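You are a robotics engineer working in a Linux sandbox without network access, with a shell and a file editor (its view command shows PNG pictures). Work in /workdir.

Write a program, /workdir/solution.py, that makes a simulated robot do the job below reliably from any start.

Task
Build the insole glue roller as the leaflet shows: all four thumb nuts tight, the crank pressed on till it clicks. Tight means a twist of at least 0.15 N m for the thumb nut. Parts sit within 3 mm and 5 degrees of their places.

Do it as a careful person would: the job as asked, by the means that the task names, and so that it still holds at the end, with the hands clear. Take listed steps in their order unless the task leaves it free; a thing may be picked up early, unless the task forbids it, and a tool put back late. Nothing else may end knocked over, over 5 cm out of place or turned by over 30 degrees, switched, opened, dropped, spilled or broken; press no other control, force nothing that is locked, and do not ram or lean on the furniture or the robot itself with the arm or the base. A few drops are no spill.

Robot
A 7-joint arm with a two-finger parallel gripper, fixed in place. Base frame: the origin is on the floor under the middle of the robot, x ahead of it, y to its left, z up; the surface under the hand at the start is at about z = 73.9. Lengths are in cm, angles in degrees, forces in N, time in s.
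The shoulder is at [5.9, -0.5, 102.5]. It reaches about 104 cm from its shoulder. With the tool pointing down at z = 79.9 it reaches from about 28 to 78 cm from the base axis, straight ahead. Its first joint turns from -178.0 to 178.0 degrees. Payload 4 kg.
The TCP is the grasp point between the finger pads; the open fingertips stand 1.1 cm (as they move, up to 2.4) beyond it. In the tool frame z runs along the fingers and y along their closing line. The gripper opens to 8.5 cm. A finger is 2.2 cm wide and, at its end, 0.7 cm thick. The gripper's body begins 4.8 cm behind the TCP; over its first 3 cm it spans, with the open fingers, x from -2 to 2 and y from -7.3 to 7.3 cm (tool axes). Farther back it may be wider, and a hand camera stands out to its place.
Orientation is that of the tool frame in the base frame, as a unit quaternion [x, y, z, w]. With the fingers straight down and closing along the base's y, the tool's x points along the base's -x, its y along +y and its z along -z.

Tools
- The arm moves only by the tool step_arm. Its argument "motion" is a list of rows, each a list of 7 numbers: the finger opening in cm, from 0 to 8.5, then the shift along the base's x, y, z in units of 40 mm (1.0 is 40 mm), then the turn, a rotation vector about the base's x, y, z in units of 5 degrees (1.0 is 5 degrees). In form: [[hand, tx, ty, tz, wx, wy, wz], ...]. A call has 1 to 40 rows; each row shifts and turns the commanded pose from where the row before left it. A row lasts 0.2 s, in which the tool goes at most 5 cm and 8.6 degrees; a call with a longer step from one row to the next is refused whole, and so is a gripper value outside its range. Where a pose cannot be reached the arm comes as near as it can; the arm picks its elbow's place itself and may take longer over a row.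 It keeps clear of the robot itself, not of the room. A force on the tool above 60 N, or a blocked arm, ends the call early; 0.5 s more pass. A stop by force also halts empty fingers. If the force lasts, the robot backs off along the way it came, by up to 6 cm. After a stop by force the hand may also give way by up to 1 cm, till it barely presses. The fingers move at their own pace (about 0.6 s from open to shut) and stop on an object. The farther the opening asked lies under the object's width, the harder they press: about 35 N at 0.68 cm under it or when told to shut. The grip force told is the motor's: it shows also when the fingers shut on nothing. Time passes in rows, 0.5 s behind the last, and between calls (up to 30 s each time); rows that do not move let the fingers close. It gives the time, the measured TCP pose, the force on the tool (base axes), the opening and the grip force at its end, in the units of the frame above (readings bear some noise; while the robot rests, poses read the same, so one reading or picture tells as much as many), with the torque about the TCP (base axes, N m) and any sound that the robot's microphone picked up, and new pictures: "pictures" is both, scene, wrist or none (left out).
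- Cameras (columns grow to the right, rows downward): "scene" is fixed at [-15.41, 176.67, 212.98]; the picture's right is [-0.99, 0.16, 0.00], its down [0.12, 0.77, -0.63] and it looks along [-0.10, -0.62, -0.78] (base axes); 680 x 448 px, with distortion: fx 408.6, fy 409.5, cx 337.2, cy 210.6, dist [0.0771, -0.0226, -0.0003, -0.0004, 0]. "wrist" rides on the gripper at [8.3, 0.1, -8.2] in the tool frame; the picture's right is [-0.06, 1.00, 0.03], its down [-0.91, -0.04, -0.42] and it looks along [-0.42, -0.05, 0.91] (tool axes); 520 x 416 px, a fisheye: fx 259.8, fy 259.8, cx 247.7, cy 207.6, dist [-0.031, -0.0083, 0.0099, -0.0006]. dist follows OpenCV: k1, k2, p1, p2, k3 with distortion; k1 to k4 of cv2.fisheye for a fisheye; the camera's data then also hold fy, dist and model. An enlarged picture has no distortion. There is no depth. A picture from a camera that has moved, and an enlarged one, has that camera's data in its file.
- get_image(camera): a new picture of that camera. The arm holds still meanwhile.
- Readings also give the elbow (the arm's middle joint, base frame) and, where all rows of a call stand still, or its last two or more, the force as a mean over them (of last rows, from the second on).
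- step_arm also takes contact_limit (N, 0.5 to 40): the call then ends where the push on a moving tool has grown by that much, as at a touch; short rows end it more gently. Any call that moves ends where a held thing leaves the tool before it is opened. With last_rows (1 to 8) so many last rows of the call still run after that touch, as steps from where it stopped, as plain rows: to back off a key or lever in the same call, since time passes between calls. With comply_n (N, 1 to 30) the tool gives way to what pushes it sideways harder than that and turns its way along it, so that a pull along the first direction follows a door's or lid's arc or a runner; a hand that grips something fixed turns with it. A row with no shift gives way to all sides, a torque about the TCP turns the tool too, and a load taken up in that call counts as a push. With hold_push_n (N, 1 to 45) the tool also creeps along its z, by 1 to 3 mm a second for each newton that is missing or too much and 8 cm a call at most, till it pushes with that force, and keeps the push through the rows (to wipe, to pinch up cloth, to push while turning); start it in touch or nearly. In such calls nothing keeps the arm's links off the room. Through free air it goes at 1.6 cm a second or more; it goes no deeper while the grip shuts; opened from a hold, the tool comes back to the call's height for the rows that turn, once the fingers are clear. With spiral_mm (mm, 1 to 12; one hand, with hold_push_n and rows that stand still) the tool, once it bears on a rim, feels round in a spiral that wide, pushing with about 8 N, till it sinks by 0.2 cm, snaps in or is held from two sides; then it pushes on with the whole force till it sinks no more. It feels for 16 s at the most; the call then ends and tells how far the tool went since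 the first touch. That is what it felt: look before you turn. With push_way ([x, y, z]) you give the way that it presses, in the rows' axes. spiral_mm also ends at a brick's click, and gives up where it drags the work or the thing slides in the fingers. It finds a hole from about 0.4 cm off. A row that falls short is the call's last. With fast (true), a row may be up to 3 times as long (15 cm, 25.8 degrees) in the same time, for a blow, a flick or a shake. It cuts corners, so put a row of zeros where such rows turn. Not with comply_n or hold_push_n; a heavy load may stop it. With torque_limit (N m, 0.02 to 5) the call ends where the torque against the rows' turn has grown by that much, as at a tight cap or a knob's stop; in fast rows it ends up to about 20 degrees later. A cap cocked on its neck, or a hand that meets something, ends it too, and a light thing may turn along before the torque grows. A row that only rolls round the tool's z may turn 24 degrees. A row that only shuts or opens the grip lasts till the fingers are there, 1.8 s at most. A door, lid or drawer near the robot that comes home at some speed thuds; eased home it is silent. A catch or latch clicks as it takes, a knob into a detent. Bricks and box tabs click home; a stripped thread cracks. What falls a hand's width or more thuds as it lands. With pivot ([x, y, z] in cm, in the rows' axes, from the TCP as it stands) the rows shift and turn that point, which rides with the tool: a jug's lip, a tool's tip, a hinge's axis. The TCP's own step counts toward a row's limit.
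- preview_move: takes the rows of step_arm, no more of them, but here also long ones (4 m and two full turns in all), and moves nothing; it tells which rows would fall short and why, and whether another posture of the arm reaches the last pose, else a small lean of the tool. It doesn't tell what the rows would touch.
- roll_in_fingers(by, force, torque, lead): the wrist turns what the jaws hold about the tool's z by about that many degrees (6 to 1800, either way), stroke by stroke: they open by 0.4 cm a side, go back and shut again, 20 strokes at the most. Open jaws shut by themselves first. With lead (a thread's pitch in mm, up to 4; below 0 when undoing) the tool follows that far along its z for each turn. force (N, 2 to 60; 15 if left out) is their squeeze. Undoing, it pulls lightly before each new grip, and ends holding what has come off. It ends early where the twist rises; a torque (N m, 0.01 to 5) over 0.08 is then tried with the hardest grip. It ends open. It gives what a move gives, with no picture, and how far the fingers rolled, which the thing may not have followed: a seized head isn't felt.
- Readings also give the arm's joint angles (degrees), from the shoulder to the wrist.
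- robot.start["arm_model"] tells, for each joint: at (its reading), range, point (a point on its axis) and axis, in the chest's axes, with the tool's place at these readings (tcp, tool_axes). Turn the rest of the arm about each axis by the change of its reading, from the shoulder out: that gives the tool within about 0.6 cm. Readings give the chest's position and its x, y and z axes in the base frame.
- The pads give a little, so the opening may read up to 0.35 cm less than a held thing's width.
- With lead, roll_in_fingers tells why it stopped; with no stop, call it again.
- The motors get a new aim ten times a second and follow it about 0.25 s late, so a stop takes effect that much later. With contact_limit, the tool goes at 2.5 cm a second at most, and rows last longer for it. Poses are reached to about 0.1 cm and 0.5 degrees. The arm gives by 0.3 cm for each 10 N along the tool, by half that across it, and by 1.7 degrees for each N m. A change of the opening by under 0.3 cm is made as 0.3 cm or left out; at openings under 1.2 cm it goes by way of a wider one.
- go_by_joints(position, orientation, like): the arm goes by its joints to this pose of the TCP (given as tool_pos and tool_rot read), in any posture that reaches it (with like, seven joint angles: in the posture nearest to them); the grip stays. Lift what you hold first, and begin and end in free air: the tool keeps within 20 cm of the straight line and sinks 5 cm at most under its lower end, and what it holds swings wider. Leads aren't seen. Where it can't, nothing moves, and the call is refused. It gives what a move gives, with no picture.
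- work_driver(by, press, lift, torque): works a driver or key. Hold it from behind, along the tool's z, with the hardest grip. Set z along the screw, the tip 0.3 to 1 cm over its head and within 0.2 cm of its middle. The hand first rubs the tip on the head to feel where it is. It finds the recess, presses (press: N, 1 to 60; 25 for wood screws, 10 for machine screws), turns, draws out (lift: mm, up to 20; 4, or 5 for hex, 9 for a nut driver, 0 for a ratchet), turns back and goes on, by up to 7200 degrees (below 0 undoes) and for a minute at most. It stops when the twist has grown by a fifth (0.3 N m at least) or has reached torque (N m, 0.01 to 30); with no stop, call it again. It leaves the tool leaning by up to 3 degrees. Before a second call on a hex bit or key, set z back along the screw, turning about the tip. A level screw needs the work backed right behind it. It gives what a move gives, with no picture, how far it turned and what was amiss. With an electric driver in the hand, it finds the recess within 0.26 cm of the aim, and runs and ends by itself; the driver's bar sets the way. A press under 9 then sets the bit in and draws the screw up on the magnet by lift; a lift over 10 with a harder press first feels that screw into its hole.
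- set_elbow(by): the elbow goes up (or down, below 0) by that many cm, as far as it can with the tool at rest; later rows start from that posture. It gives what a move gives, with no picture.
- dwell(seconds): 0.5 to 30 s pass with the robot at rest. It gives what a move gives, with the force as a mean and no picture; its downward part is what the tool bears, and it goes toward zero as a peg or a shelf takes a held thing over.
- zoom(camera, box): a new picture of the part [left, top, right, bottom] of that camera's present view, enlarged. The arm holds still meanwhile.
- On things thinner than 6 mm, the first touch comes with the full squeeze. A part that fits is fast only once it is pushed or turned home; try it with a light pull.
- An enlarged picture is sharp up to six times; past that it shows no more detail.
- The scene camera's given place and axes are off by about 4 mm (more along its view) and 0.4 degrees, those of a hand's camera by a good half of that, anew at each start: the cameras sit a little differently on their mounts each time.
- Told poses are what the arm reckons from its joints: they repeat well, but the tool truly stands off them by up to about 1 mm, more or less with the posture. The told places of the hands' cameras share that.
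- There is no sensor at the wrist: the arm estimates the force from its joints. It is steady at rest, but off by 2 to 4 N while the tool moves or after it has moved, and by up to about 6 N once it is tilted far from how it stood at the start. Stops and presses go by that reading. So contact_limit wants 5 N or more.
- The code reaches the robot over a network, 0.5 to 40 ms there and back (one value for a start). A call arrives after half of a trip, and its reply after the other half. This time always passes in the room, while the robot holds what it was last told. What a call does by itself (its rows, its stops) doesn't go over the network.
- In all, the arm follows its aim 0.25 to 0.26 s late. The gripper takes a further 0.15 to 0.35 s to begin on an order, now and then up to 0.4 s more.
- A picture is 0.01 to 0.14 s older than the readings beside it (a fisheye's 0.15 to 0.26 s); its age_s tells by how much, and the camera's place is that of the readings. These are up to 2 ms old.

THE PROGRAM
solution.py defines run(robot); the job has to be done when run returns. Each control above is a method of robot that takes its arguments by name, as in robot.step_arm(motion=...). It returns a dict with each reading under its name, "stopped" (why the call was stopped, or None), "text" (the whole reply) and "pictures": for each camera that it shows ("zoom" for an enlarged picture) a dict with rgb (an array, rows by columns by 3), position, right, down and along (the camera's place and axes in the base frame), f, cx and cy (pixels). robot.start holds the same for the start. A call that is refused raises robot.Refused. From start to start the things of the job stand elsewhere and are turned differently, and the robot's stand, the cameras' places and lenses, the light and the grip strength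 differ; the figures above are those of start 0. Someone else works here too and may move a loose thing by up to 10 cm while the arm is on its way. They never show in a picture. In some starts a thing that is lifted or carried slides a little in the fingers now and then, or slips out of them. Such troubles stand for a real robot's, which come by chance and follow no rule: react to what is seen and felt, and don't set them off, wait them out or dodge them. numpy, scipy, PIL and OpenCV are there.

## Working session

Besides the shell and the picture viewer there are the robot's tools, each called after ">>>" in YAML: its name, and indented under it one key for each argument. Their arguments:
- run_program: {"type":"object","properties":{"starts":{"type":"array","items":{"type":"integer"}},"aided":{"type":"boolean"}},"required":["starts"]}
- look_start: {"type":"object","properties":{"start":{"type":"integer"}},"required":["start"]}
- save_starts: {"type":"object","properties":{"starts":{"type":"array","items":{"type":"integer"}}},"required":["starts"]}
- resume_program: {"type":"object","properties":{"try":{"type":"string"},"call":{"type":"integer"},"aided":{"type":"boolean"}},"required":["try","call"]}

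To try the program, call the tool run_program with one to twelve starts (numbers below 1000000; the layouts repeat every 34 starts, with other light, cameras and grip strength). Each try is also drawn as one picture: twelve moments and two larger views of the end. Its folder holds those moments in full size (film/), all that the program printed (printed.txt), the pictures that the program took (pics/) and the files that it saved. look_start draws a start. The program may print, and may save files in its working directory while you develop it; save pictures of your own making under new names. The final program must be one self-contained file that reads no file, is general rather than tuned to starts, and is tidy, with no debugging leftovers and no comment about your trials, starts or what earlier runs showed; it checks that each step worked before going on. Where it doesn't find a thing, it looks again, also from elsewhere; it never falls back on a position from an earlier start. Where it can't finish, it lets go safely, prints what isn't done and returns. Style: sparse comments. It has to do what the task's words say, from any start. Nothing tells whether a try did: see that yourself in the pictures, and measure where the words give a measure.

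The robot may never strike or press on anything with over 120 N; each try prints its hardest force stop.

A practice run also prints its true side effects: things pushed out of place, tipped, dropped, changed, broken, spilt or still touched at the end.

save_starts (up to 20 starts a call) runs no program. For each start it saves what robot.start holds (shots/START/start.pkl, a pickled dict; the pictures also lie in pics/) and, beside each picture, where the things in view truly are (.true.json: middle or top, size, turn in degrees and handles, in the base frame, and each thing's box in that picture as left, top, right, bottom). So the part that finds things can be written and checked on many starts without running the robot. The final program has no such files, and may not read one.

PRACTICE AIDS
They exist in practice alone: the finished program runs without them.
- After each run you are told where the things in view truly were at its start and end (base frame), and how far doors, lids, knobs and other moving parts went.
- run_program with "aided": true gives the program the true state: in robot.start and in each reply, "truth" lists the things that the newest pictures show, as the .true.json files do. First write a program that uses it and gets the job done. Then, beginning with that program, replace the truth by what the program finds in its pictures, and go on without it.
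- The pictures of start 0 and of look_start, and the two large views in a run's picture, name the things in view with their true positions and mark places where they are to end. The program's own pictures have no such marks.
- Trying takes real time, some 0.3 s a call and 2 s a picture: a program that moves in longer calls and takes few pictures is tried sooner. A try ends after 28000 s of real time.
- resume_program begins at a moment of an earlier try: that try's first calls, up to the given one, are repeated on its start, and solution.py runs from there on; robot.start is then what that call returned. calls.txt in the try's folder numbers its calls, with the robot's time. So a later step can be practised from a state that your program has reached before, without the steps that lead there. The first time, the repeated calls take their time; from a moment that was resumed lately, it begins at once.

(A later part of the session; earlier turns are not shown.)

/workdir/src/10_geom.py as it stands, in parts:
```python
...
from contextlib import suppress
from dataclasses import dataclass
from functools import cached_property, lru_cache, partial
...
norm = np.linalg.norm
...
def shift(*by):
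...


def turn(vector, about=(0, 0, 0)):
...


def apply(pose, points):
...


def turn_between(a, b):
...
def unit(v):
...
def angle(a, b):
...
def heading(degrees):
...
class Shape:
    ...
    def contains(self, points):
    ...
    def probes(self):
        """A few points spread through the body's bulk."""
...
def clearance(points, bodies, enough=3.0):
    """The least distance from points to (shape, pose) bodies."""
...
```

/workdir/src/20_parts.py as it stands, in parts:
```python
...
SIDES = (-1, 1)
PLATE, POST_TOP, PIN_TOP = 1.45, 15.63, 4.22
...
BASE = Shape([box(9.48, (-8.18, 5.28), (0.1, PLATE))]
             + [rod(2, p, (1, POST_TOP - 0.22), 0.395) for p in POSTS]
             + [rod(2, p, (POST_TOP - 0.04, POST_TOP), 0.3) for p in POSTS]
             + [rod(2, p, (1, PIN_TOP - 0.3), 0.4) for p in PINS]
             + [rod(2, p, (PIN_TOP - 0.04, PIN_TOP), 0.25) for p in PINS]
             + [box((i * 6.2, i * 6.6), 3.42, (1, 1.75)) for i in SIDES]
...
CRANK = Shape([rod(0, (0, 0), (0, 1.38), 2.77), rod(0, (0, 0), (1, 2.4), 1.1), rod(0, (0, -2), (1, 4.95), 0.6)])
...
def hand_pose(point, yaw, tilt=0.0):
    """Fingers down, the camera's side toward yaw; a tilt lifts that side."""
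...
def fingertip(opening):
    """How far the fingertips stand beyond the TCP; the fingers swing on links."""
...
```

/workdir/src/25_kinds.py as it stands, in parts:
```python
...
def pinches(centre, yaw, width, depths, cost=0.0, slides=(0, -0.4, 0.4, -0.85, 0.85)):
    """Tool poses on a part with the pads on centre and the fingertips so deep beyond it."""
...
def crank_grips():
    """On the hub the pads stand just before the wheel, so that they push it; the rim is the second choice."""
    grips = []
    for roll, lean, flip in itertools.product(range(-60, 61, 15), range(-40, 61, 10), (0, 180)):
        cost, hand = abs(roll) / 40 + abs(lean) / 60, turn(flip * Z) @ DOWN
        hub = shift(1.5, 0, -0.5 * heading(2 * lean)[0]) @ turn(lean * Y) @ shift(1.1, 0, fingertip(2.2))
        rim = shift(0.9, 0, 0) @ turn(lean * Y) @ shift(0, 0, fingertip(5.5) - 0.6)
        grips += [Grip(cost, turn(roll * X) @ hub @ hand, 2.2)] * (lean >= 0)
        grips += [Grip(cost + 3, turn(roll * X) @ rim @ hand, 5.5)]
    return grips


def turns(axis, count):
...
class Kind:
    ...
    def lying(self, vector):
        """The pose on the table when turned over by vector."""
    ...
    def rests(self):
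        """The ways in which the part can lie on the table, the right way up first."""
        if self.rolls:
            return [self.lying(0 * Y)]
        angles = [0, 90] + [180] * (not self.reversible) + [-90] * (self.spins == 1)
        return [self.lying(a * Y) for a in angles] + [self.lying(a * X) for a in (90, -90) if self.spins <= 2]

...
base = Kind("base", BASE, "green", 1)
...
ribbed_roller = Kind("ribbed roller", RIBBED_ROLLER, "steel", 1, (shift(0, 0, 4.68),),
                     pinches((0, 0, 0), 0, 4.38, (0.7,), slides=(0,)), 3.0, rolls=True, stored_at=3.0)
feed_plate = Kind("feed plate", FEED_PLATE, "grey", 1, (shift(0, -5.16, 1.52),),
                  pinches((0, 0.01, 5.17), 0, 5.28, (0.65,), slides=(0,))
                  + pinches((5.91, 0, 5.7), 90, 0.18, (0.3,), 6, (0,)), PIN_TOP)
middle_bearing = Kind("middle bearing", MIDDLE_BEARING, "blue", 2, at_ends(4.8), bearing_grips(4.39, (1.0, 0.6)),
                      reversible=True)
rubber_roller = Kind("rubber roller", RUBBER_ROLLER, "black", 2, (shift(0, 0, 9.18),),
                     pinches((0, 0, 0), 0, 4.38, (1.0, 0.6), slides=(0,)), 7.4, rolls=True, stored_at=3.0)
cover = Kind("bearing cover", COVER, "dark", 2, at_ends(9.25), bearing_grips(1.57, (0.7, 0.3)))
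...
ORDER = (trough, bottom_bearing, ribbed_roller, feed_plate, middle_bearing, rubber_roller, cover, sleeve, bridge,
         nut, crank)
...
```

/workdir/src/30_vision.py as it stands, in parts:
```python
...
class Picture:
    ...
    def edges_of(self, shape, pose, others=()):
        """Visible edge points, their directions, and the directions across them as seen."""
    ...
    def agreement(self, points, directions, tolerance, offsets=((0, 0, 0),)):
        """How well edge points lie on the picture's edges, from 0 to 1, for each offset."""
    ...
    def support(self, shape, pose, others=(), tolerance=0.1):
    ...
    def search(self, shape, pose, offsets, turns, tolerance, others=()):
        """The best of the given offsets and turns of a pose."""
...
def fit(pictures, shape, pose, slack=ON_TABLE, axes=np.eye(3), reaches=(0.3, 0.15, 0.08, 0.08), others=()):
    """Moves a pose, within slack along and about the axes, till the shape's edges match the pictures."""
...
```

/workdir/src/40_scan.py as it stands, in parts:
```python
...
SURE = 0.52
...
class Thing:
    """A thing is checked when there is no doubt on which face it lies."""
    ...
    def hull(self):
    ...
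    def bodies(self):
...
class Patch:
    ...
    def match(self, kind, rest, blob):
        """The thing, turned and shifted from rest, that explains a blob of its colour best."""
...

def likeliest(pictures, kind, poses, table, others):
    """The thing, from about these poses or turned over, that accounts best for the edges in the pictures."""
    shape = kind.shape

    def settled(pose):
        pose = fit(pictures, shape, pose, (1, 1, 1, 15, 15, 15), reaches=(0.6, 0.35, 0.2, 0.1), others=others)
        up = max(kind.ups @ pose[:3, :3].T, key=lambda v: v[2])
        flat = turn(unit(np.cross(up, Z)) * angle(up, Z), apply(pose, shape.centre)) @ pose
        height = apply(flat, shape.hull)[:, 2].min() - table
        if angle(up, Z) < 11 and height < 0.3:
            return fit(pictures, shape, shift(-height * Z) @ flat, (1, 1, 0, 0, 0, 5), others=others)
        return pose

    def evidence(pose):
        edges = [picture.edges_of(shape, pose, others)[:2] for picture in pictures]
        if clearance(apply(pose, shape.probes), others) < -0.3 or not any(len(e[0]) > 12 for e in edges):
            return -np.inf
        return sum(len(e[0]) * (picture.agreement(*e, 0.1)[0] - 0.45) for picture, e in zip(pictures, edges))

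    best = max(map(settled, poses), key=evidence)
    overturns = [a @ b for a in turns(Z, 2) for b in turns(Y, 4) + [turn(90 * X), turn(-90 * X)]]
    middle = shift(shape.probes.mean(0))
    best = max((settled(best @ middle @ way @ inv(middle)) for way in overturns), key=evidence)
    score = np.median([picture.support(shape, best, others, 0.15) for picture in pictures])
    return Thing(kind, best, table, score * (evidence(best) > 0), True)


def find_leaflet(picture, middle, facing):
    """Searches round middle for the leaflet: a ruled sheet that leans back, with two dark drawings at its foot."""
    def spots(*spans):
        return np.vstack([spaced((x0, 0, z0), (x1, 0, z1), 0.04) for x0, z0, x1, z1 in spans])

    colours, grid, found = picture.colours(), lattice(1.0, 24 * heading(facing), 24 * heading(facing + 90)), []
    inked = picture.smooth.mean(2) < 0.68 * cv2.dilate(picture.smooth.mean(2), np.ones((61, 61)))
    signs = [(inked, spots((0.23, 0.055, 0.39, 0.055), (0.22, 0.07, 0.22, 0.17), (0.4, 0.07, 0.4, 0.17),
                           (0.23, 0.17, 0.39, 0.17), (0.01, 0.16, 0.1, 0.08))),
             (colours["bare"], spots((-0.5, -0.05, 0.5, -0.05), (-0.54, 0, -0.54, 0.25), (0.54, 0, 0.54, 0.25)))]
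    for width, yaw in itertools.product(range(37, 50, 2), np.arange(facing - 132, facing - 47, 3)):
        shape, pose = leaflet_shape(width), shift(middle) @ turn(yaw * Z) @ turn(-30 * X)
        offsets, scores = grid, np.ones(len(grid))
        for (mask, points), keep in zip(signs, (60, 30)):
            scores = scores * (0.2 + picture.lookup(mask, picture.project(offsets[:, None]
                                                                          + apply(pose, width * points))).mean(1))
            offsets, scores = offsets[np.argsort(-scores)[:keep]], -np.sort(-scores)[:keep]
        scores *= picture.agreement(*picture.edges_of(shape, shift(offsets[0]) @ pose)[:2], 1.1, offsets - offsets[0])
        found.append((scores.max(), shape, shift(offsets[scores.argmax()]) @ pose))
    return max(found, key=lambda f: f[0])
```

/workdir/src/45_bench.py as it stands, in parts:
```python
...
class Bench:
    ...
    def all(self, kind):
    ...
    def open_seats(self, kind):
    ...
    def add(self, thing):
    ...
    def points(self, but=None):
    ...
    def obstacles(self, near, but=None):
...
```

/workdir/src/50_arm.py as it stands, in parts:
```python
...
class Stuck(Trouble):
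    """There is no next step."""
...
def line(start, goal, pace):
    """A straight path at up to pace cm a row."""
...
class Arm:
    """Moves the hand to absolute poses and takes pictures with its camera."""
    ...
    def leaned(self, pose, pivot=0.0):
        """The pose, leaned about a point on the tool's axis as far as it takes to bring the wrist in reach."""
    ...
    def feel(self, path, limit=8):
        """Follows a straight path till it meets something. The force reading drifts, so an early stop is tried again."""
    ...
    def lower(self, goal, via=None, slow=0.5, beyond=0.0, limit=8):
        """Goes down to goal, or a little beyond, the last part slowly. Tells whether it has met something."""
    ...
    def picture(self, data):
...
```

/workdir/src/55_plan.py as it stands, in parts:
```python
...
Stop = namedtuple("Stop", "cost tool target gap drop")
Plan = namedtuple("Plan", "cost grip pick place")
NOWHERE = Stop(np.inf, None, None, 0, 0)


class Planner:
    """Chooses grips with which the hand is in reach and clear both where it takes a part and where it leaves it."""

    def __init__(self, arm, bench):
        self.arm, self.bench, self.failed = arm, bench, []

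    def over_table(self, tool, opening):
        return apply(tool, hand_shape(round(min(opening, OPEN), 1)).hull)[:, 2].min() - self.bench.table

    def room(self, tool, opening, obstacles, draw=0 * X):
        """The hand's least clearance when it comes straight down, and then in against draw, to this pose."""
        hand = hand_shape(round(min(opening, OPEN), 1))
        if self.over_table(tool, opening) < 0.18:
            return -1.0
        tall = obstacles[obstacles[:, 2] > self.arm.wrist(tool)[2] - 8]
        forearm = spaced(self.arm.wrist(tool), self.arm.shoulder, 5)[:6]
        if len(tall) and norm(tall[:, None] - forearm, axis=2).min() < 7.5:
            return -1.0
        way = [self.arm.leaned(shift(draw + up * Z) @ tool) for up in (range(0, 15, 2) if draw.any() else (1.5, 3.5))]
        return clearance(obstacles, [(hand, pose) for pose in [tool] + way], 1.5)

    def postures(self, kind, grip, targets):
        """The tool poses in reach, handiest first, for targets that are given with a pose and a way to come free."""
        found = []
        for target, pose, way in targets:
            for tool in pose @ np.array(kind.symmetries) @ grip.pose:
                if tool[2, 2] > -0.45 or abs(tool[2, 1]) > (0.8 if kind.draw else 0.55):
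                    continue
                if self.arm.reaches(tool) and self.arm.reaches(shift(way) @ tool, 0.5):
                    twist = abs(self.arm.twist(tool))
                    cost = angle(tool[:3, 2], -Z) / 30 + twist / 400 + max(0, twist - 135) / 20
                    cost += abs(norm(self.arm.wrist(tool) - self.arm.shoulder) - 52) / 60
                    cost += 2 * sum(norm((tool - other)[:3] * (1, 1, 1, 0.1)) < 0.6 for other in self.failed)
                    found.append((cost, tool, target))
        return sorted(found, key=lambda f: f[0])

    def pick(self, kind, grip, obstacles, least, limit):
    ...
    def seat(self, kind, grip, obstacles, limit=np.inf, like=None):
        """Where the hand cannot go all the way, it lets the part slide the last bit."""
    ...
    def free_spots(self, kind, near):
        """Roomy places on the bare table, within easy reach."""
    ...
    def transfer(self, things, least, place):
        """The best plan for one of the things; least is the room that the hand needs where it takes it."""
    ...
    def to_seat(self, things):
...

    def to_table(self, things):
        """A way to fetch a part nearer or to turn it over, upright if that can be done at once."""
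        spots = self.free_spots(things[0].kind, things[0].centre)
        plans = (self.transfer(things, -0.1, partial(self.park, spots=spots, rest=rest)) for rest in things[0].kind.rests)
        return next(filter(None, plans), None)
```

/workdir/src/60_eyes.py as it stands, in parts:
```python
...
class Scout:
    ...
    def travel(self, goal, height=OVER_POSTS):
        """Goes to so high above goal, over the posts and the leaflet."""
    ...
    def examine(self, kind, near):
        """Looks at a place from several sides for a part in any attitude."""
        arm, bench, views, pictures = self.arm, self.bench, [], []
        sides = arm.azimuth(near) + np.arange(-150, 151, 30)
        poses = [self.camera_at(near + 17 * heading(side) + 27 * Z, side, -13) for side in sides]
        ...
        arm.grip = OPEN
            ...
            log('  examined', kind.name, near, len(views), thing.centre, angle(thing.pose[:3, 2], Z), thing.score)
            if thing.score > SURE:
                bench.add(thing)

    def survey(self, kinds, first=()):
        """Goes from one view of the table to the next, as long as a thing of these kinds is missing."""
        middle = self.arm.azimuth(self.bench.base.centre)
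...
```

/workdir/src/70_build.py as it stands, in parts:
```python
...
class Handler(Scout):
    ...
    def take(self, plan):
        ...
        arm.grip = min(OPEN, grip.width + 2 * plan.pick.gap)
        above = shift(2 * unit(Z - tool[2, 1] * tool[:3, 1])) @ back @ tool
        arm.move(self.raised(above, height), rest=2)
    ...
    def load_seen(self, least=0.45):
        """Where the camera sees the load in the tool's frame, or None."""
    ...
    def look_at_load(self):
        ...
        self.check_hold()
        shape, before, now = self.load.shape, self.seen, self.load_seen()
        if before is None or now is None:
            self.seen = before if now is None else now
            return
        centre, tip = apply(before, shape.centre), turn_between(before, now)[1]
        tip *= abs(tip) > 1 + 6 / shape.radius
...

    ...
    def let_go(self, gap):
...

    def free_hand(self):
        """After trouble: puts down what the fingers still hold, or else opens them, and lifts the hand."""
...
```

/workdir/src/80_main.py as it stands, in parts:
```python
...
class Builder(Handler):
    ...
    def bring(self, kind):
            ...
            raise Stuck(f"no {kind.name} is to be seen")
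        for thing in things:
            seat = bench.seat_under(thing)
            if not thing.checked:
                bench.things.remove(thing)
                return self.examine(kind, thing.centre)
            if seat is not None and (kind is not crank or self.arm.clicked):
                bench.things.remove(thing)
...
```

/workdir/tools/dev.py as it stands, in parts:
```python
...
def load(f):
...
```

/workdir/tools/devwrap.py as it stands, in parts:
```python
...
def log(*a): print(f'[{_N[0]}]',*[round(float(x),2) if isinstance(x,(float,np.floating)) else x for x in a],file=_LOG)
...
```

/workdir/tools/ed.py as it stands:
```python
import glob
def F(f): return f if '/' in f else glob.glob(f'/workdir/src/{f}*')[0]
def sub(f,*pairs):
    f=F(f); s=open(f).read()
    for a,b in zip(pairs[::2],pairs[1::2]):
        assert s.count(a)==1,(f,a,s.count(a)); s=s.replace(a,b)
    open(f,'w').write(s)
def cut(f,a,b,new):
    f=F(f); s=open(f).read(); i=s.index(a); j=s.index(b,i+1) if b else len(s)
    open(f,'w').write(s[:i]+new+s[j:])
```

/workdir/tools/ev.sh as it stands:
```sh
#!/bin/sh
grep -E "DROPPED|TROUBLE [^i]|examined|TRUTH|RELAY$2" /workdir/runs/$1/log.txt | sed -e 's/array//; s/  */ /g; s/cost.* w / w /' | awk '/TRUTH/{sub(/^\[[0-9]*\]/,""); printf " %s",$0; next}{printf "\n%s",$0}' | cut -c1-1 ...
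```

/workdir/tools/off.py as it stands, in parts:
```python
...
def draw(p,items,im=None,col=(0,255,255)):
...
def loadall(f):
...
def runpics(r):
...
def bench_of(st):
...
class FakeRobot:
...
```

```bash
cd /workdir && PYTHONPATH=tools python - <<'E'
from ed import *
cut('40','def likeliest(','def find_leaflet','''def likeliest(pictures, kind, poses, table, others):
    """The thing, from about these poses or turned over, that accounts best for the edges in the pictures."""
    def settled(pose):
        pose = fit(pictures, shape, pose, (1, 1, 1, 15, 15, 15), reaches=(0.6, 0.35, 0.2, 0.1), others=others)
        up = max(kind.ups @ pose[:3, :3].T, key=lambda v: v[2])
        flat = turn(unit(np.cross(up, Z)) * angle(up, Z), apply(pose, middle)) @ pose
        height = apply(flat, shape.hull)[:, 2].min() - table
        if angle(up, Z) < 11 and abs(height) < 0.3:
            return fit(pictures, shape, shift(-height * Z) @ flat, (1, 1, 0, 0, 0, 5), others=others)
        return pose

    def evidence(pose):
        edges = [picture.edges_of(shape, pose, others)[:2] for picture in pictures]
        room = min(clearance(apply(pose, shape.probes), others), apply(pose, shape.hull)[:, 2].min() - table)
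        seen = sum(len(e[0]) * (picture.agreement(*e, 0.1)[0] - 0.4) for picture, e in zip(pictures, edges))
        return seen + 150 * min(0, room + 0.2)

    shape, middle, rng = kind.shape, kind.shape.probes.mean(0), np.random.default_rng(0)
    jolts = [shift(rng.normal(0, 0.7, 3)) @ turn(rng.normal(0, 60 / shape.radius, 3)) for _ in range(12)]
    overturns = [a @ b for a in turns(Z, 2) for b in turns(Y, 4) + turns(X, 4)[1::2]]
    best = max(map(settled, poses), key=evidence)
    for ways in jolts, overturns, turns(X, 18) if kind is crank else jolts:
        best = max([best] + [settled(best @ shift(middle) @ way @ shift(-middle)) for way in ways], key=evidence)
    score = np.median([picture.support(shape, best, others, 0.15) for picture in pictures])
    return Thing(kind, best, table, score * (evidence(best) > 0), True)


''')
sub('25','range(-60, 61, 15), range(-40, 61, 10)','range(-180, 180, 15), range(-60, 91, 10)',
'''        angles = [0, 90]''','''        if self.shape is CRANK:
            return [self.lying(side * a * X) for a in range(15, 180, 30) for side in SIDES] + [self.lying(-90 * Y)]
        angles = [0, 90]''','(0.7,), slides=(0,)), 3.0','(0.7,), slides=(0, -3, 3)), 3.0','(1.0, 0.6), slides=(0,)), 7.4','(1.0, 0.6), slides=(0, -3, 3)), 7.4',
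'''0.18, (0.3,), 6, (0,)), PIN_TOP''','''0.18, (0.3,), 6, (0,))
                  + pinches((0, -2.5, 0.9), 0, 0.26, (0.6,), 6, (0,)), PIN_TOP''')
cut('55','    def to_table(','','''    def to_table(self, things):
        """A way to fetch a part nearer or to turn it over, if possible so that it can then go onto its seat."""
        kind, first = things[0].kind, None
        spots = self.free_spots(kind, things[0].centre)
        for rest in kind.rests:
            plan = self.transfer(things, -0.1, partial(self.park, spots=spots, rest=rest))
            if plan and self.to_seat([Thing(kind, plan.place.target, self.bench.table)]):
                return plan
            first = first or plan
        return first


''')
sub('55','(0.8 if kind.draw else 0.55)','0.8',
'''        way = [self.arm.leaned(shift(draw + up * Z) @ tool) for up in (range(0, 15, 2) if draw.any() else (1.5, 3.5))]''',
'''        way = [self.arm.leaned(shift(draw + up * Z) @ before(tool)) for up in range(0, 13 if draw.any() else 3, 2)]''',
'''for pose in [tool] + way]''','''for pose in [tool, shift(draw) @ tool][:1 + draw.any()] + way]''',
'''class Planner:''','''def before(tool):
    """Where the hand stands just before it slips its fingers over a part."""
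    return shift(2 * unit(Z - tool[2, 1] * tool[:3, 1])) @ tool


class Planner:''')
sub('70','above = shift(2 * unit(Z - tool[2, 1] * tool[:3, 1])) @ back @ tool','above = before(back @ tool)',
'shape, before, now = self.load.shape, self.seen, self.load_seen()\n        if before is None','shape, then, now = self.load.shape, self.seen, self.load_seen()\n        if then is None','self.seen = before if','self.seen = then if','apply(before, shape.centre), turn_between(before, now)','apply(then, shape.centre), turn_between(then, now)')
sub('60','''            if thing.score > SURE:
                bench.add(thing)
''','''            if thing.score > SURE:
                bench.add(thing)
                return True
        return False
''','for a part in any attitude.','for a part in any attitude. Tells whether there is one.')
sub('80','''                return self.examine(kind, thing.centre)
''','''                if not self.examine(kind, thing.centre) and thing.score > 0.75:
                    bench.add(replace(thing, checked=True))
                return None
''')
sub('10','import dataclass','import dataclass, replace')
E
sed -i 's/def before(tool)/def poised(tool)/; s/before(tool))/poised(tool))/; s/before(back/poised(back/' src/55* src/70*
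time python tmp/t_exam2.py 021_5:181,210,249,379 021_32:791,828,868,916,366,634,684 021_7:272,144 021_21:133
python tmp/t_prof.py | cut -c1-150 | grep "relay\|direct"
```

```text
021_5 181 ribbed roller [49.86  7.98 80.17] [ 0.    0.69 -0.72] 0.0 (array([52.2,  3.4, 80. ]), 35.0, 110)
021_5 210 ribbed roller [53.56  3.91 80.29] [-0.32 -0.57 -0.76] 0.42 (array([52.2,  3.4, 80. ]), 35.0, 110)
021_5 249 ribbed roller [52.48  3.38 80.58] [-0.27 -0.94 -0.22] 0.47 (array([52.2,  3.4, 80. ]), 35.0, 110)
021_5 379 ribbed roller [53.42  3.78 80.14] [-0.31  0.51 -0.8 ] 0.0 (array([52.2,  3.4, 80. ]), 35.0, 110)
021_32 791 crank [56.43 40.42 75.4 ] [-0.74  0.18 -0.64] 0.93 []
021_32 828 crank [50.32 23.93 75.41] [-0.76  0.15 -0.63] 0.9 []
021_32 868 crank [42.64  9.35 75.38] [-0.76  0.15 -0.63] 0.89 []
021_32 916 crank [38.22 24.53 77.16] [ 0.01  1.   -0.02] 0.79 []
021_32 366 bearing cover [56.27 22.5  75.29] [-0.  0. -1.] 0.98 (array([56.3, 22.6, 75.3]), -115.0, 180)
021_32 634 top bridge [28.54 51.14 76.82] [-0.19  0.05 -0.98] 0.86 (array([28.5, 51.2, 76.8]), -149.0, 169)
021_32 684 thumb nut [26.39 27.78 75.25] [-0.  0.  1.] 0.96 (array([26.4, 27.8, 75.2]), 104.0, 0)
021_7 272 feed plate [36.47  7.4  76.97] [-0.01 -0.73  0.68] 0.8 (array([36.6,  7.4, 77. ]), -60.0, 48)
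021_7 144 ribbed roller [46.5  33.63 78.26] [0.06 0.71 0.7 ] 0.76 (array([46.6, 33.6, 78.3]), -6.0, 87)
021_21 133 ribbed roller [41.8  60.3  81.24] [ 0.19  0.87 -0.46] 0.76 (array([41.8, 60.2, 81.3]), -104.0, 80)
crank relay (5.5, 13, 42, array([ 0.  ,  0.71, -0.71])) 0.2 5.6
crank relay (5.5, 30, 30, array([0.  , 0.97, 0.26])) 0.7 13.5
crank relay (2.2, 30, 30, array([0.  , 0.26, 0.97])) 0.5 10.4
crank relay (2.2, 15, 15, array([ 0.  , -0.26,  0.97])) 1.0 0.4
crank direct (2.2, 30, 45, array([0., 0., 1.])) 0.3 0.0
bearing cover relay (7.58, 60, 30, array([-1.,  0.,  0.])) 0.4 3.0
bearing cover relay (7.58, 0, 0, array([-1.,  0.,  0.])) 0.4 1.3
bearing cover direct (7.58, 30, 60, array([0., 0., 1.])) 0.6 0.0
feed plate relay None 0.9 5.5
ribbed roller direct (4.38, 11, 0, array([0., 0., 1.])) 0.3 0.0
real	1m10.234s
user	1m10.218s
sys	0m0.272s
```

```bash
cd /workdir && PYTHONPATH=tools python - <<'E'
from ed import *
cut('40','    jolts = [','    score = np.median','''    jolts = [shift(rng.normal(0, 0.7, 3)) @ turn(rng.normal(0, 60 / shape.radius, 3), middle) for _ in range(12)]
    overturns = [turn(spin * Z, middle) @ turn(vector, middle)
                 for spin in (0, 180) for vector in (0 * Y, 90 * Y, 180 * Y, -90 * Y, 90 * X, -90 * X)]
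    best = max(map(settled, poses), key=evidence)
    for changes in jolts, overturns, turns(X, 18) if kind is crank else jolts:
        best = max([best] + [settled(best @ change) for change in changes], key=evidence)
''')
sub('25','0.18, (0.3,), 6, (0,))','0.18, (0.3, 0.1), 6, (0, -0.85, 0.85))')
E
python tmp/t_exam2.py 021_32:916
cat > tmp/t_mc.py <<'E'
exec(open('/workdir/tools/off.py').read())
from scipy.spatial import ConvexHull
rng=np.random.default_rng(int(sys.argv[1])); res={}
def stable(kind):
    H=ConvexHull(kind.shape.hull); pts=rng.uniform(kind.shape.low,kind.shape.high,(20000,3)); com=pts[kind.shape.contains(pts)].mean(0); d=unit(rng.normal(size=3))
    h=lambda d:((kind.shape.hull-com)@d.T).max(0)
    for s in np.geomspace(.12,.002,150):
        c=np.vstack([d,unit(d+rng.normal(size=(30,3))*s/2)]); d=c[h(c).argmin()]
    return kind.lying(unit(np.cross(d,-Z))*angle(d,-Z))
T0=time.time()
while time.time()-T0<480:
    s=rng.choice([9,27,10,23,32]); st=loadall(f'/workdir/runs/019_start{s}/state.pkl'); st=st[rng.integers(len(st))]; b=bench_of(st)
    kind=next(k for k in ORDER if b.open_seats(k))
    if not b.all(kind): continue
    th=b.all(kind)[rng.integers(len(b.all(kind)))]; b.things.remove(th); rest=stable(kind)
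    for i in range(200):
        p=th.centre+(b.base.centre-th.centre)*rng.random()+rng.normal(size=3)*5; p[2]=b.table; pose=shift(p)@turn(rng.uniform(0,360)*Z)@rest
        if clearance(b.points(),[(kind.shape,pose)])>0.05 and clearance(apply(pose,kind.shape.skin),b.bodies())>0.05 and norm(b.ground-p,axis=1).min()<3: break
    th.pose=pose; b.things.append(th); pl=Planner(Arm(FakeRobot(s)),b); ch=[]; t=time.time()
    for i in range(6):
        d=pl.to_seat([th]); p=d or pl.to_table([th])
        if not p: ch.append('NONE'); break
        ch.append(f"{'D' if d else 'r'}{angle(p.pick.tool[:3,2],-Z):.0f}/{angle(p.place.tool[:3,2],-Z):.0f}")
        if d: break
        th.pose=p.place.target
    b.things.remove(th)
    print(len(ch),kind.name,np.round(rest[2,:3],1),'r',round(norm(pose[:2,3]-(6,0))),'gap',round(clearance(b.points(),[(kind.shape,pose)]),1),*ch,round(time.time()-t),flush=True)
E
export OMP_NUM_THREADS=1; (python tmp/t_mc.py 1 > tmp/mc1.txt & python tmp/t_mc.py 2 > tmp/mc2.txt; wait); cat tmp/mc?.txt | cut -c1 | sort | uniq -c; cat tmp/mc?.txt | grep -E "NONE|^[456]" | sort -k2
```

```text
021_32 916 crank [38.23 24.53 77.16] [ 0.01  1.   -0.03] 0.79 []
    143 1
     43 2
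     18 3
      2 4
4 bottom bearing [ 1.  0. -0.] r 72 gap 3.0 r0/0 r0/0 r30/60 D0/0 12
1 bottom bearing [-0.  0. -1.] r 52 gap 0.1 NONE 16
1 bottom bearing [-0.  0. -1.] r 84 gap 3.0 NONE 0
1 bottom bearing [-1.  0. -0.] r 77 gap 3.0 NONE 0
1 bottom bearing [-1.  0. -0.] r 90 gap 3.0 NONE 0
4 crank [-0.8  0.1 -0.6] r 52 gap 1.6 r36/25 r30/30 r31/31 D18/10 22
1 ribbed roller [ 0.  -0.4  0.9] r 77 gap 0.4 NONE 2
1 thumb nut [-0.6 -0.8  0. ] r 73 gap 3.0 NONE 16
```

```bash
cd /workdir && PYTHONPATH=tools python - <<'E'
from ed import *
cut('40','    def settled(','    def evidence','''    def fitted(pose):
        return fit(pictures, shape, pose, (1, 1, 1, 15, 15, 15), reaches=(0.6, 0.35, 0.2, 0.1), others=others)

''')
sub('40','map(settled','map(fitted','[settled(best','[fitted(best','''    return Thing(kind, best, table, score * (evidence(best) > 0), True)''',
'''    up = max(kind.ups @ best[:3, :3].T, key=lambda v: v[2])
    level = turn(unit(np.cross(up, Z)) * angle(up, Z), apply(best, middle)) @ best
    height = apply(level, shape.hull)[:, 2].min() - table
    lying = angle(up, Z) < 11 and abs(height) < 0.25
    return Thing(kind, shift(-height * Z) @ level if lying else best, table, score * (evidence(best) > 0), True)''')
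sub('55','''        return first

''','''        return first

    def shove(self, thing):
        """Two poses between which the fingertips push a thing that cannot be gripped toward open table, or None."""
        bench, found = self.bench, []
        others, everything = bench.obstacles(thing.centre, thing), bench.obstacles(thing.centre)
        inward = (self.arm.shoulder - thing.centre) * (X + Y)
        for course, flip in itertools.product(range(0, 360, 20), (0, 180)):
            way = heading(course)
            tip = thing.centre + way * (((thing.hull - thing.centre) @ way).min() - 2.2)
            tip[2] = max(thing.hull[:, 2].min(), bench.table)
            start = self.arm.leaned(hand_pose(tip + (fingertip(RAKE) + 1.5) * Z, course + flip), fingertip(RAKE))
            start = shift((tip[2] - bench.table + 0.4 - self.over_table(start, RAKE)) * Z) @ start
            rooms = [self.room(shift(along * way) @ start, RAKE, others if along else everything) for along in (0, 3, 6)]
            if min(rooms) > 0.15 and norm((bench.ground - thing.centre - 9 * way)[:, :2], axis=1).min() < 2:
                free = clearance(others, [(thing.kind.shape, shift(5 * way) @ thing.pose)])
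                found.append((free + way @ unit(inward) * (norm(inward) - 50) / 6, start, shift(6 * way) @ start))
        return max(found, key=lambda f: f[0])[1:] if found else None

''','NOWHERE = Stop(np.inf, None, None, 0, 0)\n','NOWHERE = Stop(np.inf, None, None, 0, 0)\nRAKE = 1.3\n')
sub('70','''    def free_hand(''','''    def shove(self, thing):
        arm, stroke = self.arm, self.planner.shove(thing)
        self.bench.things.remove(thing)
        if not stroke:
            raise Stuck(f"the {thing.kind.name} cannot be got at")
        arm.grip = RAKE
        self.travel(stroke[0])
        if not arm.lower(stroke[0]):
            arm.feel(line(arm.aim, stroke[1], 0.4), 10)
        self.let_go(0)

    def free_hand(''')
sub('80','''            for thing in things:
                thing.checked = False
            raise Stuck(f"the {kind.name} cannot be got at")
''','''            log('SHOVE', things[0].centre)
            return self.shove(things[0])
''')
E
sed -i 's/DROPPED|/DROPPED|SHOVE|/' tools/ev.sh
python tmp/t_exam2.py 021_32:916,366,413,684,583,505 021_3:130,334,396,558,627,754 | cut -c1-140; grep -n -B22 -A3 "TROUBLE the thumb" runs/021_start3/log.txt | cut -c1-130; sed -n '/^5[0-9] /p;/^6[0-4] /p' runs/021_start32/trace.txt | cut -c1-150;  sed -n 1,200p runs/021_start32/log.txt | grep -n -B8 "glue trough is not" | cut -c1-150
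```

```text
021_32 916 crank [38.22 24.53 77.28] [-0.    0.71 -0.71] 0.9 []
021_32 366 bearing cover [56.27 22.5  75.29] [-0.  0. -1.] 0.98 (array([56.3, 22.6, 75.3]), -115.0, 180)
021_32 413 bearing cover [32.87 24.08 75.4 ] [1. 0. 0.] 0.97 (array([32.8, 24.1, 75.4]), 29.0, 90)
021_32 684 thumb nut [26.4  27.79 75.25] [-0.  0.  1.] 0.97 (array([26.4, 27.8, 75.2]), 104.0, 0)
021_32 583 buffer sleeve [41.15 30.64 75.41] [-0.26  0.97  0.  ] 0.96 (array([41.1, 30.7, 75.3]), -165.0, 90)
021_32 505 buffer sleeve [47.98 42.8  75.47] [ 0. -0. -1.] 0.98 (array([48. , 42.8, 75.5]), -89.0, 180)
021_3 130 bottom bearing [43.56 52.4  75.59] [-1.  0. -0.] 0.97 (array([43.6, 52.4, 75.6]), -148.0, 90)
021_3 334 rubber roller [35.86 52.57 76.89] [-0.   -0.26  0.97] 0.82 (array([35.9, 52.6, 76.9]), -42.0, 90)
021_3 396 bearing cover [53.42  3.76 75.48] [-0. -0.  1.] 0.95 (array([53.5,  3.8, 75.5]), -108.0, 0)
021_3 558 buffer sleeve [64.35 32.01 75.6 ] [0.97 0.26 0.  ] 0.95 (array([64.3, 32. , 75.5]), 19.0, 90)
021_3 627 thumb nut [51.46 26.98 75.44] [ 0. -0.  1.] 0.96 (array([47.4,  9. , 75.4]), -116.0, 0)
021_3 754 thumb nut [58.01 30.93 75.44] [0. 0. 1.] 0.96 (array([58. , 30.9, 75.4]), 97.0, 0)
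219-[682]   seen [-0.    0.01  0.85 -0.  ] [0.79 0.98]
220-[682] SNAP 1402.9
221-[682] thumb nut direct cost 0.5 0.79 1.13 w 2.4 tilt 15.0 15.0 drop 0
222-[690]   inhand [ 0.02 -0.01  0.01] [-0.12 -0.28 -0.  ] [1.02 0.97] 2.32 41.6
223-[692]   base [-0.64 -0.23  0.47]
224-[693]   inhand [ 0.09 -0.02 -0.  ] [-0.14 -0.48 -0.  ] [1.02 0.96] 2.32 41.3
225-[696]   left 1.97 want 0.75 entry 1.83 [-1.  -2.3  1.6]
226-[699]   base [0.05 0.03 0.06]
227-[700]   inhand [ 0.07  0.   -0.04] [-0.15 -0.35 -0.  ] [1.03 0.97] 2.32 41.6
228-[703]   left 1.98 want 0.75 entry 1.83 [ 0.4 -0.7 -0.1]
229-[706]   base [0.12 0.04 0.03]
230-[707]   inhand [ 0.08 -0.   -0.02] [-0.08 -0.56 -0.  ] [1.03 0.97] 2.32 41.6
231-[710]   left 1.97 want 0.75 entry 1.83 [ 0.3 -1.5  0.6]
232-[713]   base [0.28 0.01 0.13]
233-[714]   inhand [ 0.06  0.01 -0.05] [-0.18 -0.38 -0.  ] [1.03 0.97] 2.32 41.5
234-[717]   left 1.97 want 0.75 entry 1.83 [-0.8 -1.6  1.3]
235-[720]   base [0.05 0.03 0.07]
236-[721]   inhand [ 0.08  0.01 -0.04] [-0.14 -0.35 -0.  ] [1.03 0.97] 2.32 41.3
237-[724]   left 1.99 want 0.75 entry 1.83 [ 0.4 -0.7  1.5]
238-[727]   base [0.06 0.02 0.07]
239-[728]   inhand [ 0.05 -0.01 -0.  ] [-0.13 -0.55 -0.01] [1.03 0.97] 2.32 41.2
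240-[731]   left 1.97 want 0.75 entry 1.83 [-1.  -3.3  2. ]
241:[732] TROUBLE the thumb nut does not go onto its seat
242-[734]   inhand [ 0.05 -0.01  0.01] [-0.04 -0.54 -0.  ] [1.03 0.97] 2.32 42.1
243-[754]   examined thumb nut [58.   31.   75.44] 4 [58.01 30.93 75.44] 0.0 0.96
244-[755]   TRUTH (array([58. , 30.9, 75.4]), 97.0, 0) cpu 3.19
52 step_arm 17 {} 98.4 [12.92, 62.72, 106.0] [0.2, -1.0, -1.9] [0.32, -0.06, 0.06] 8.51 0.0 [64.9, 36.7, -38.8, 62.2, 26.9, 70.4, -16.4] mean force: [
54 step_arm 15 {} 102.1 [19.74, 37.58, 107.33] [0.7, -0.6, -2.6] [0.2, 0.07, -0.14] 8.51 0.0 [35.1, 11.5, -42.1, 92.1, 8.6, 73.2, -9.0] mean force: [0
58 step_arm 16 {} 108.0 [26.0, 38.67, 93.01] [0.8, -1.5, -1.3] [0.18, -0.19, 0.12] 8.51 0.1 [31.1, 32.1, -47.7, 97.6, 26.4, 62.2, 39.9] mean force: [0
60 step_arm 9 {} 110.4 [26.03, 38.64, 83.61] [0.2, -1.0, -0.6] [0.29, -0.1, 0.08] 8.51 0.1 [34.9, 40.2, -42.2, 104.7, 35.0, 49.0, 32.7] mean force: [0
62 step_arm 5 {} 112.1 [26.04, 38.65, 84.1] [-1.2, 0.6, 0.0] [-0.07, -0.22, 0.05] 7.0 0.2 [34.6, 39.7, -42.6, 104.4, 34.5, 49.7, 33.1] mean force: [-1
63 step_arm 23 {'contact_limit': 8} 117.2 [26.06, 38.66, 77.15] [1.5, 1.3, -1.3] [-0.25, 0.04, 0.06] 7.0 0.0 [38.9, 46.2, -36.0, 107.3, 41.0, 40.2, 27
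64 step_arm 6 {} 119.1 [26.06, 38.66, 77.15] [1.5, 1.3, -1.3] [-0.26, 0.04, 0.06] 5.33 0.1 [38.9, 46.2, -36.0, 107.3, 41.0, 40.2, 27.8] mean force: [1
12-[45]   identify [35.79 24.09] []  2.72
13-[46]   identify [87.26 27.53] [('bottom bearing', 0.97)]  0.33
14-[50]   identify [35.6  24.12] []  3.06
15-[51]   identify [49.33 61.31] [('thumb nut', 0.97)]  1.25
16-[57]   identify [37.02 23.28] [('feed plate', 0.98)]  4.17
17-[57] missing []
18-[57] SNAP 102.1
19-[57] glue trough direct cost 0.0 0.28 0.58 w 5.8 tilt 0.0 0.0 drop 0
20:[64] TROUBLE the glue trough is not in the fingers
```

```bash
cd /workdir
cat > tmp/t_base.py <<'E'
exec(open('/workdir/tools/off.py').read())
import re
for r in ['021_start3','021_start32','019_start9','019_start10','019_start23','019_start27']:
    P=runpics(r); sts=loadall(f'/workdir/runs/{r}/state.pkl'); B=bench_of(sts[0]).base.pose; out=[]
    for l in open(f'/workdir/runs/{r}/log.txt'):
        m=re.match(r'\[(\d+)\]   base',l)
        if m:
            n=int(m.group(1)); b=bench_of([s for s in sts if s['n']<=n][-1]); b.base.pose=B; p=P[n]()
            out.append((round(p.support(BASE,B,b.bodies(b.base.centre,14,b.base),0.15),2),n))
            if (r,n)==('021_start3',692): cv2.imwrite('/workdir/tmp/a.png',draw(p,[(BASE,B)]))
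    print(r,sorted(out)[:6],np.median([o[0] for o in out]))
E
python tmp/t_base.py
```

```text
021_start3 [(0.26, 590), (0.36, 91), (0.48, 360), (0.48, 692), (0.51, 713), (0.52, 239)] 0.58
021_start32 [(0.18, 299), (0.2, 285), (0.23, 271), (0.23, 306), (0.24, 292), (0.26, 278)] 0.5549999999999999
019_start9 [(0.32, 384), (0.33, 79), (0.48, 215), (0.49, 173), (0.52, 235), (0.54, 152)] 0.625
019_start10 [(0.3, 353), (0.34, 71), (0.41, 113), (0.46, 216), (0.51, 155), (0.53, 134)] 0.63
019_start23 [(0.34, 388), (0.35, 70), (0.37, 210), (0.45, 231), (0.53, 168), (0.54, 271)] 0.685
019_start27 [(0.28, 378), (0.39, 55), (0.45, 233), (0.51, 170), (0.52, 149), (0.58, 191)] 0.72
```

View /workdir/tmp/a.png

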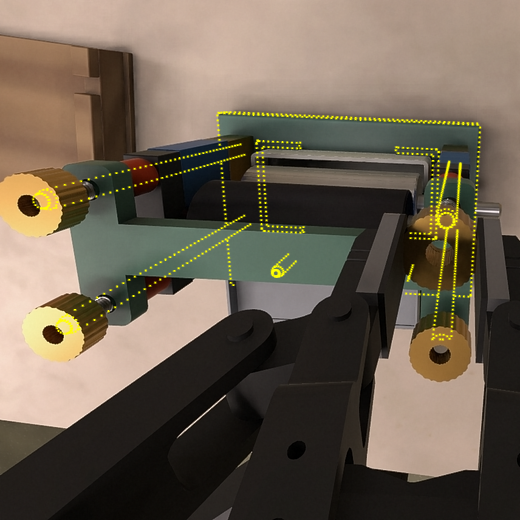

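```bash
cd /workdir && awk -F'[][]' '$2>=240 && $2<=316' runs/021_start32/log.txt | grep -v "identify\|  base" | cut -c1-140; for s in 3 5 7 21 30 32; do echo -n "$s: "; grep "  left" runs/021_start$s/log.txt | awk '{printf "%s ", ($3-$5>0.45)?"X"$3:"."}'; echo; done; grep -c SLID runs/021_*/log.txt
```

```text
[241]   examined middle bearing [50.5  21.92 75.4 ] 4 [50.51 21.97 75.4 ] 90.0 0.97
[242]   TRUTH (array([50.5, 22. , 75.4]), 151.0, 90) cpu 3.72
[242] middle bearing direct cost 0.0 0.31 0.77 w 1.78 tilt 0.0 0.0 drop 0
[250]   inhand [ 0.02  0.01 -0.09] [-0.23  0.11  0.05] [1.04 0.98] 1.8 26.5
[253]   inhand [-0.02  0.03 -0.12] [-0.24  0.02  0.07] [1.03 0.97] 1.8 26.2
[256]   left -0.07 want 0 entry 10.83 [ 1.7 -1.   1.1]
[261]   seen [ 0.04 -0.   -0.02 -0.26] [1.04 0.99]
[261] SNAP 527.9
[261] middle bearing direct cost 3.5 2.56 4.96 w 7.58 tilt 45.0 45.0 drop 1.2
[269]   inhand [0.02 0.   0.05] [-0.06  0.13 -0.02] [0.81 0.81] 7.6 29.6
[272]   inhand [ 0.01 -0.02  0.1 ] [-0.28 -0.37 -0.01] [1.03 0.97] 7.6 29.6
[275]   left 8.97 want 1.2 entry 10.83 [-0.3  2.3 -1.1]
[279]   inhand [-0.   -0.03  0.09] [-0.02 -0.33 -0.06] [1.03 0.97] 7.6 30.2
[282]   left 8.94 want 1.2 entry 10.83 [-0.3 -0.8 -1.4]
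[286]   inhand [0.02 0.   0.09] [-0.06 -0.42 -0.01] [1.04 0.98] 7.6 29.1
[289]   left 10.82 want 1.2 entry 10.83 [-0.3 -0.8 -2.5]
[293]   inhand [0.04 0.   0.08] [-0.12 -0.4   0.01] [1.03 0.97] 7.6 29.5
[296]   left 9.01 want 1.2 entry 10.83 [2.3 0.6 1.2]
[300]   inhand [0.05 0.   0.08] [-0.02 -0.16 -0.01] [1.02 0.9 ] 7.6 30.0
[303]   left 10.82 want 1.2 entry 10.83 [ 1.  -0.6 -3. ]
[307]   inhand [0.02 0.01 0.07] [-0.2  -0.34  0.01] [1.02 0.96] 7.6 30.2
[312]   left 1.23 want 1.2 entry 10.83 [-1.1 -6.5 -0.1]
3: . . . . . . . . . . X2.47 . . . . . . . . X1.97 X1.98 X1.97 X1.97 X1.99 X1.97 . 
5: X0.71 . . . 
7: . . . . 
21: . . . 
30: . . 
32: . . . . . . X8.97 X8.94 X10.82 X9.01 X10.82 . . . . X3.01 . . X2.51 . . . . . . . 
runs/021_start21/log.txt:0
runs/021_start3/log.txt:1
runs/021_start30/log.txt:0
runs/021_start32/log.txt:4
runs/021_start5/log.txt:2
runs/021_start7/log.txt:0
```

```bash
cd /workdir && cat > tools/costs.py <<'E'
import glob,re,sys
R=[]
for f in [f for a in sys.argv[2:] for f in glob.glob(f'/workdir/runs/{a}*/log.txt')]:
    cur=None
    for l in open(f):
        m=re.match(r'\[(\d+)\] (.*) (direct|RELAY) cost (\S+) (\S+) (\S+) w (\S+) tilt (.*) drop (\S+)',l)
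        if m: cur=[round(sum(map(float,m.group(4,5,6))),1),f.split('/')[-2],m.group(1),m.group(2),m.group(7),m.group(8),m.group(9),[]]; R.append(cur)
        m=re.search(r'left (\S+) want (\S+)',l)
        if m and cur: cur[-1].append(round(float(m.group(1))-float(m.group(2)),1))
R=[r for r in R if r[-1]]; print(len(R))
for r in sorted(R):
    if r[0]>float(sys.argv[1]) or len(r[-1])>1 or r[-1][0]>.45: print(*r)
E
python tools/costs.py 6.5 019 021
```

```text
170
0.5 021_start3 464 buffer sleeve 1.8 0.0 0.0 0 [2.5, 0.1]
0.6 019_start27 340 buffer sleeve 1.8 0.0 0 [2.8, 0.0]
0.6 021_start32 450 buffer sleeve 1.8 0.0 0.0 0 [3.0, 0.0]
1.1 021_start32 525 buffer sleeve 1.8 0.0 0.0 0 [2.5, 0.0]
1.5 019_start30 416 buffer sleeve 1.8 0.0 0 [1.5]
1.5 019_start30 467 buffer sleeve 1.8 0.0 0 [1.3]
1.6 019_start30 442 buffer sleeve 1.8 0.0 0 [1.4]
1.6 019_start30 491 buffer sleeve 1.8 0.0 0 [1.5]
1.6 021_start5 40 glue trough 5.8 0.0 0.0 0 [0.7, 0.2]
2.4 021_start3 682 thumb nut 2.4 15.0 15.0 0 [1.2, 1.2, 1.2, 1.2, 1.2, 1.2]
6.2 019_start23 504 thumb nut 2.4 45.0 0 [1.1, 1.1, 0.9, 0.9, 0.9, 0.9]
6.6 019_start30 171 middle bearing 7.58 30.0 0 [0.2]
6.8 021_start32 584 buffer sleeve 1.8 60.0 30.0 0 [-0.1]
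6.9 021_start3 559 buffer sleeve 1.8 60.0 30.0 0 [-0.2]
7.2 021_start21 83 bottom bearing 7.58 30.0 30.0 0 [0.1]
9.2 021_start32 153 bottom bearing 1.78 60.0 60.0 0.9 [0.0]
10.0 021_start5 132 bottom bearing 7.58 30.0 60.0 0.3 [0.1]
10.3 021_start3 210 bottom bearing 7.58 30.0 60.0 0.9 [-0.1]
11.0 021_start32 261 middle bearing 7.58 45.0 45.0 1.2 [7.8, 7.7, 9.6, 7.8, 9.6, 0.0]
11.6 021_start32 431 bearing cover 7.58 30.0 60.0 1.2 [0.1]
```

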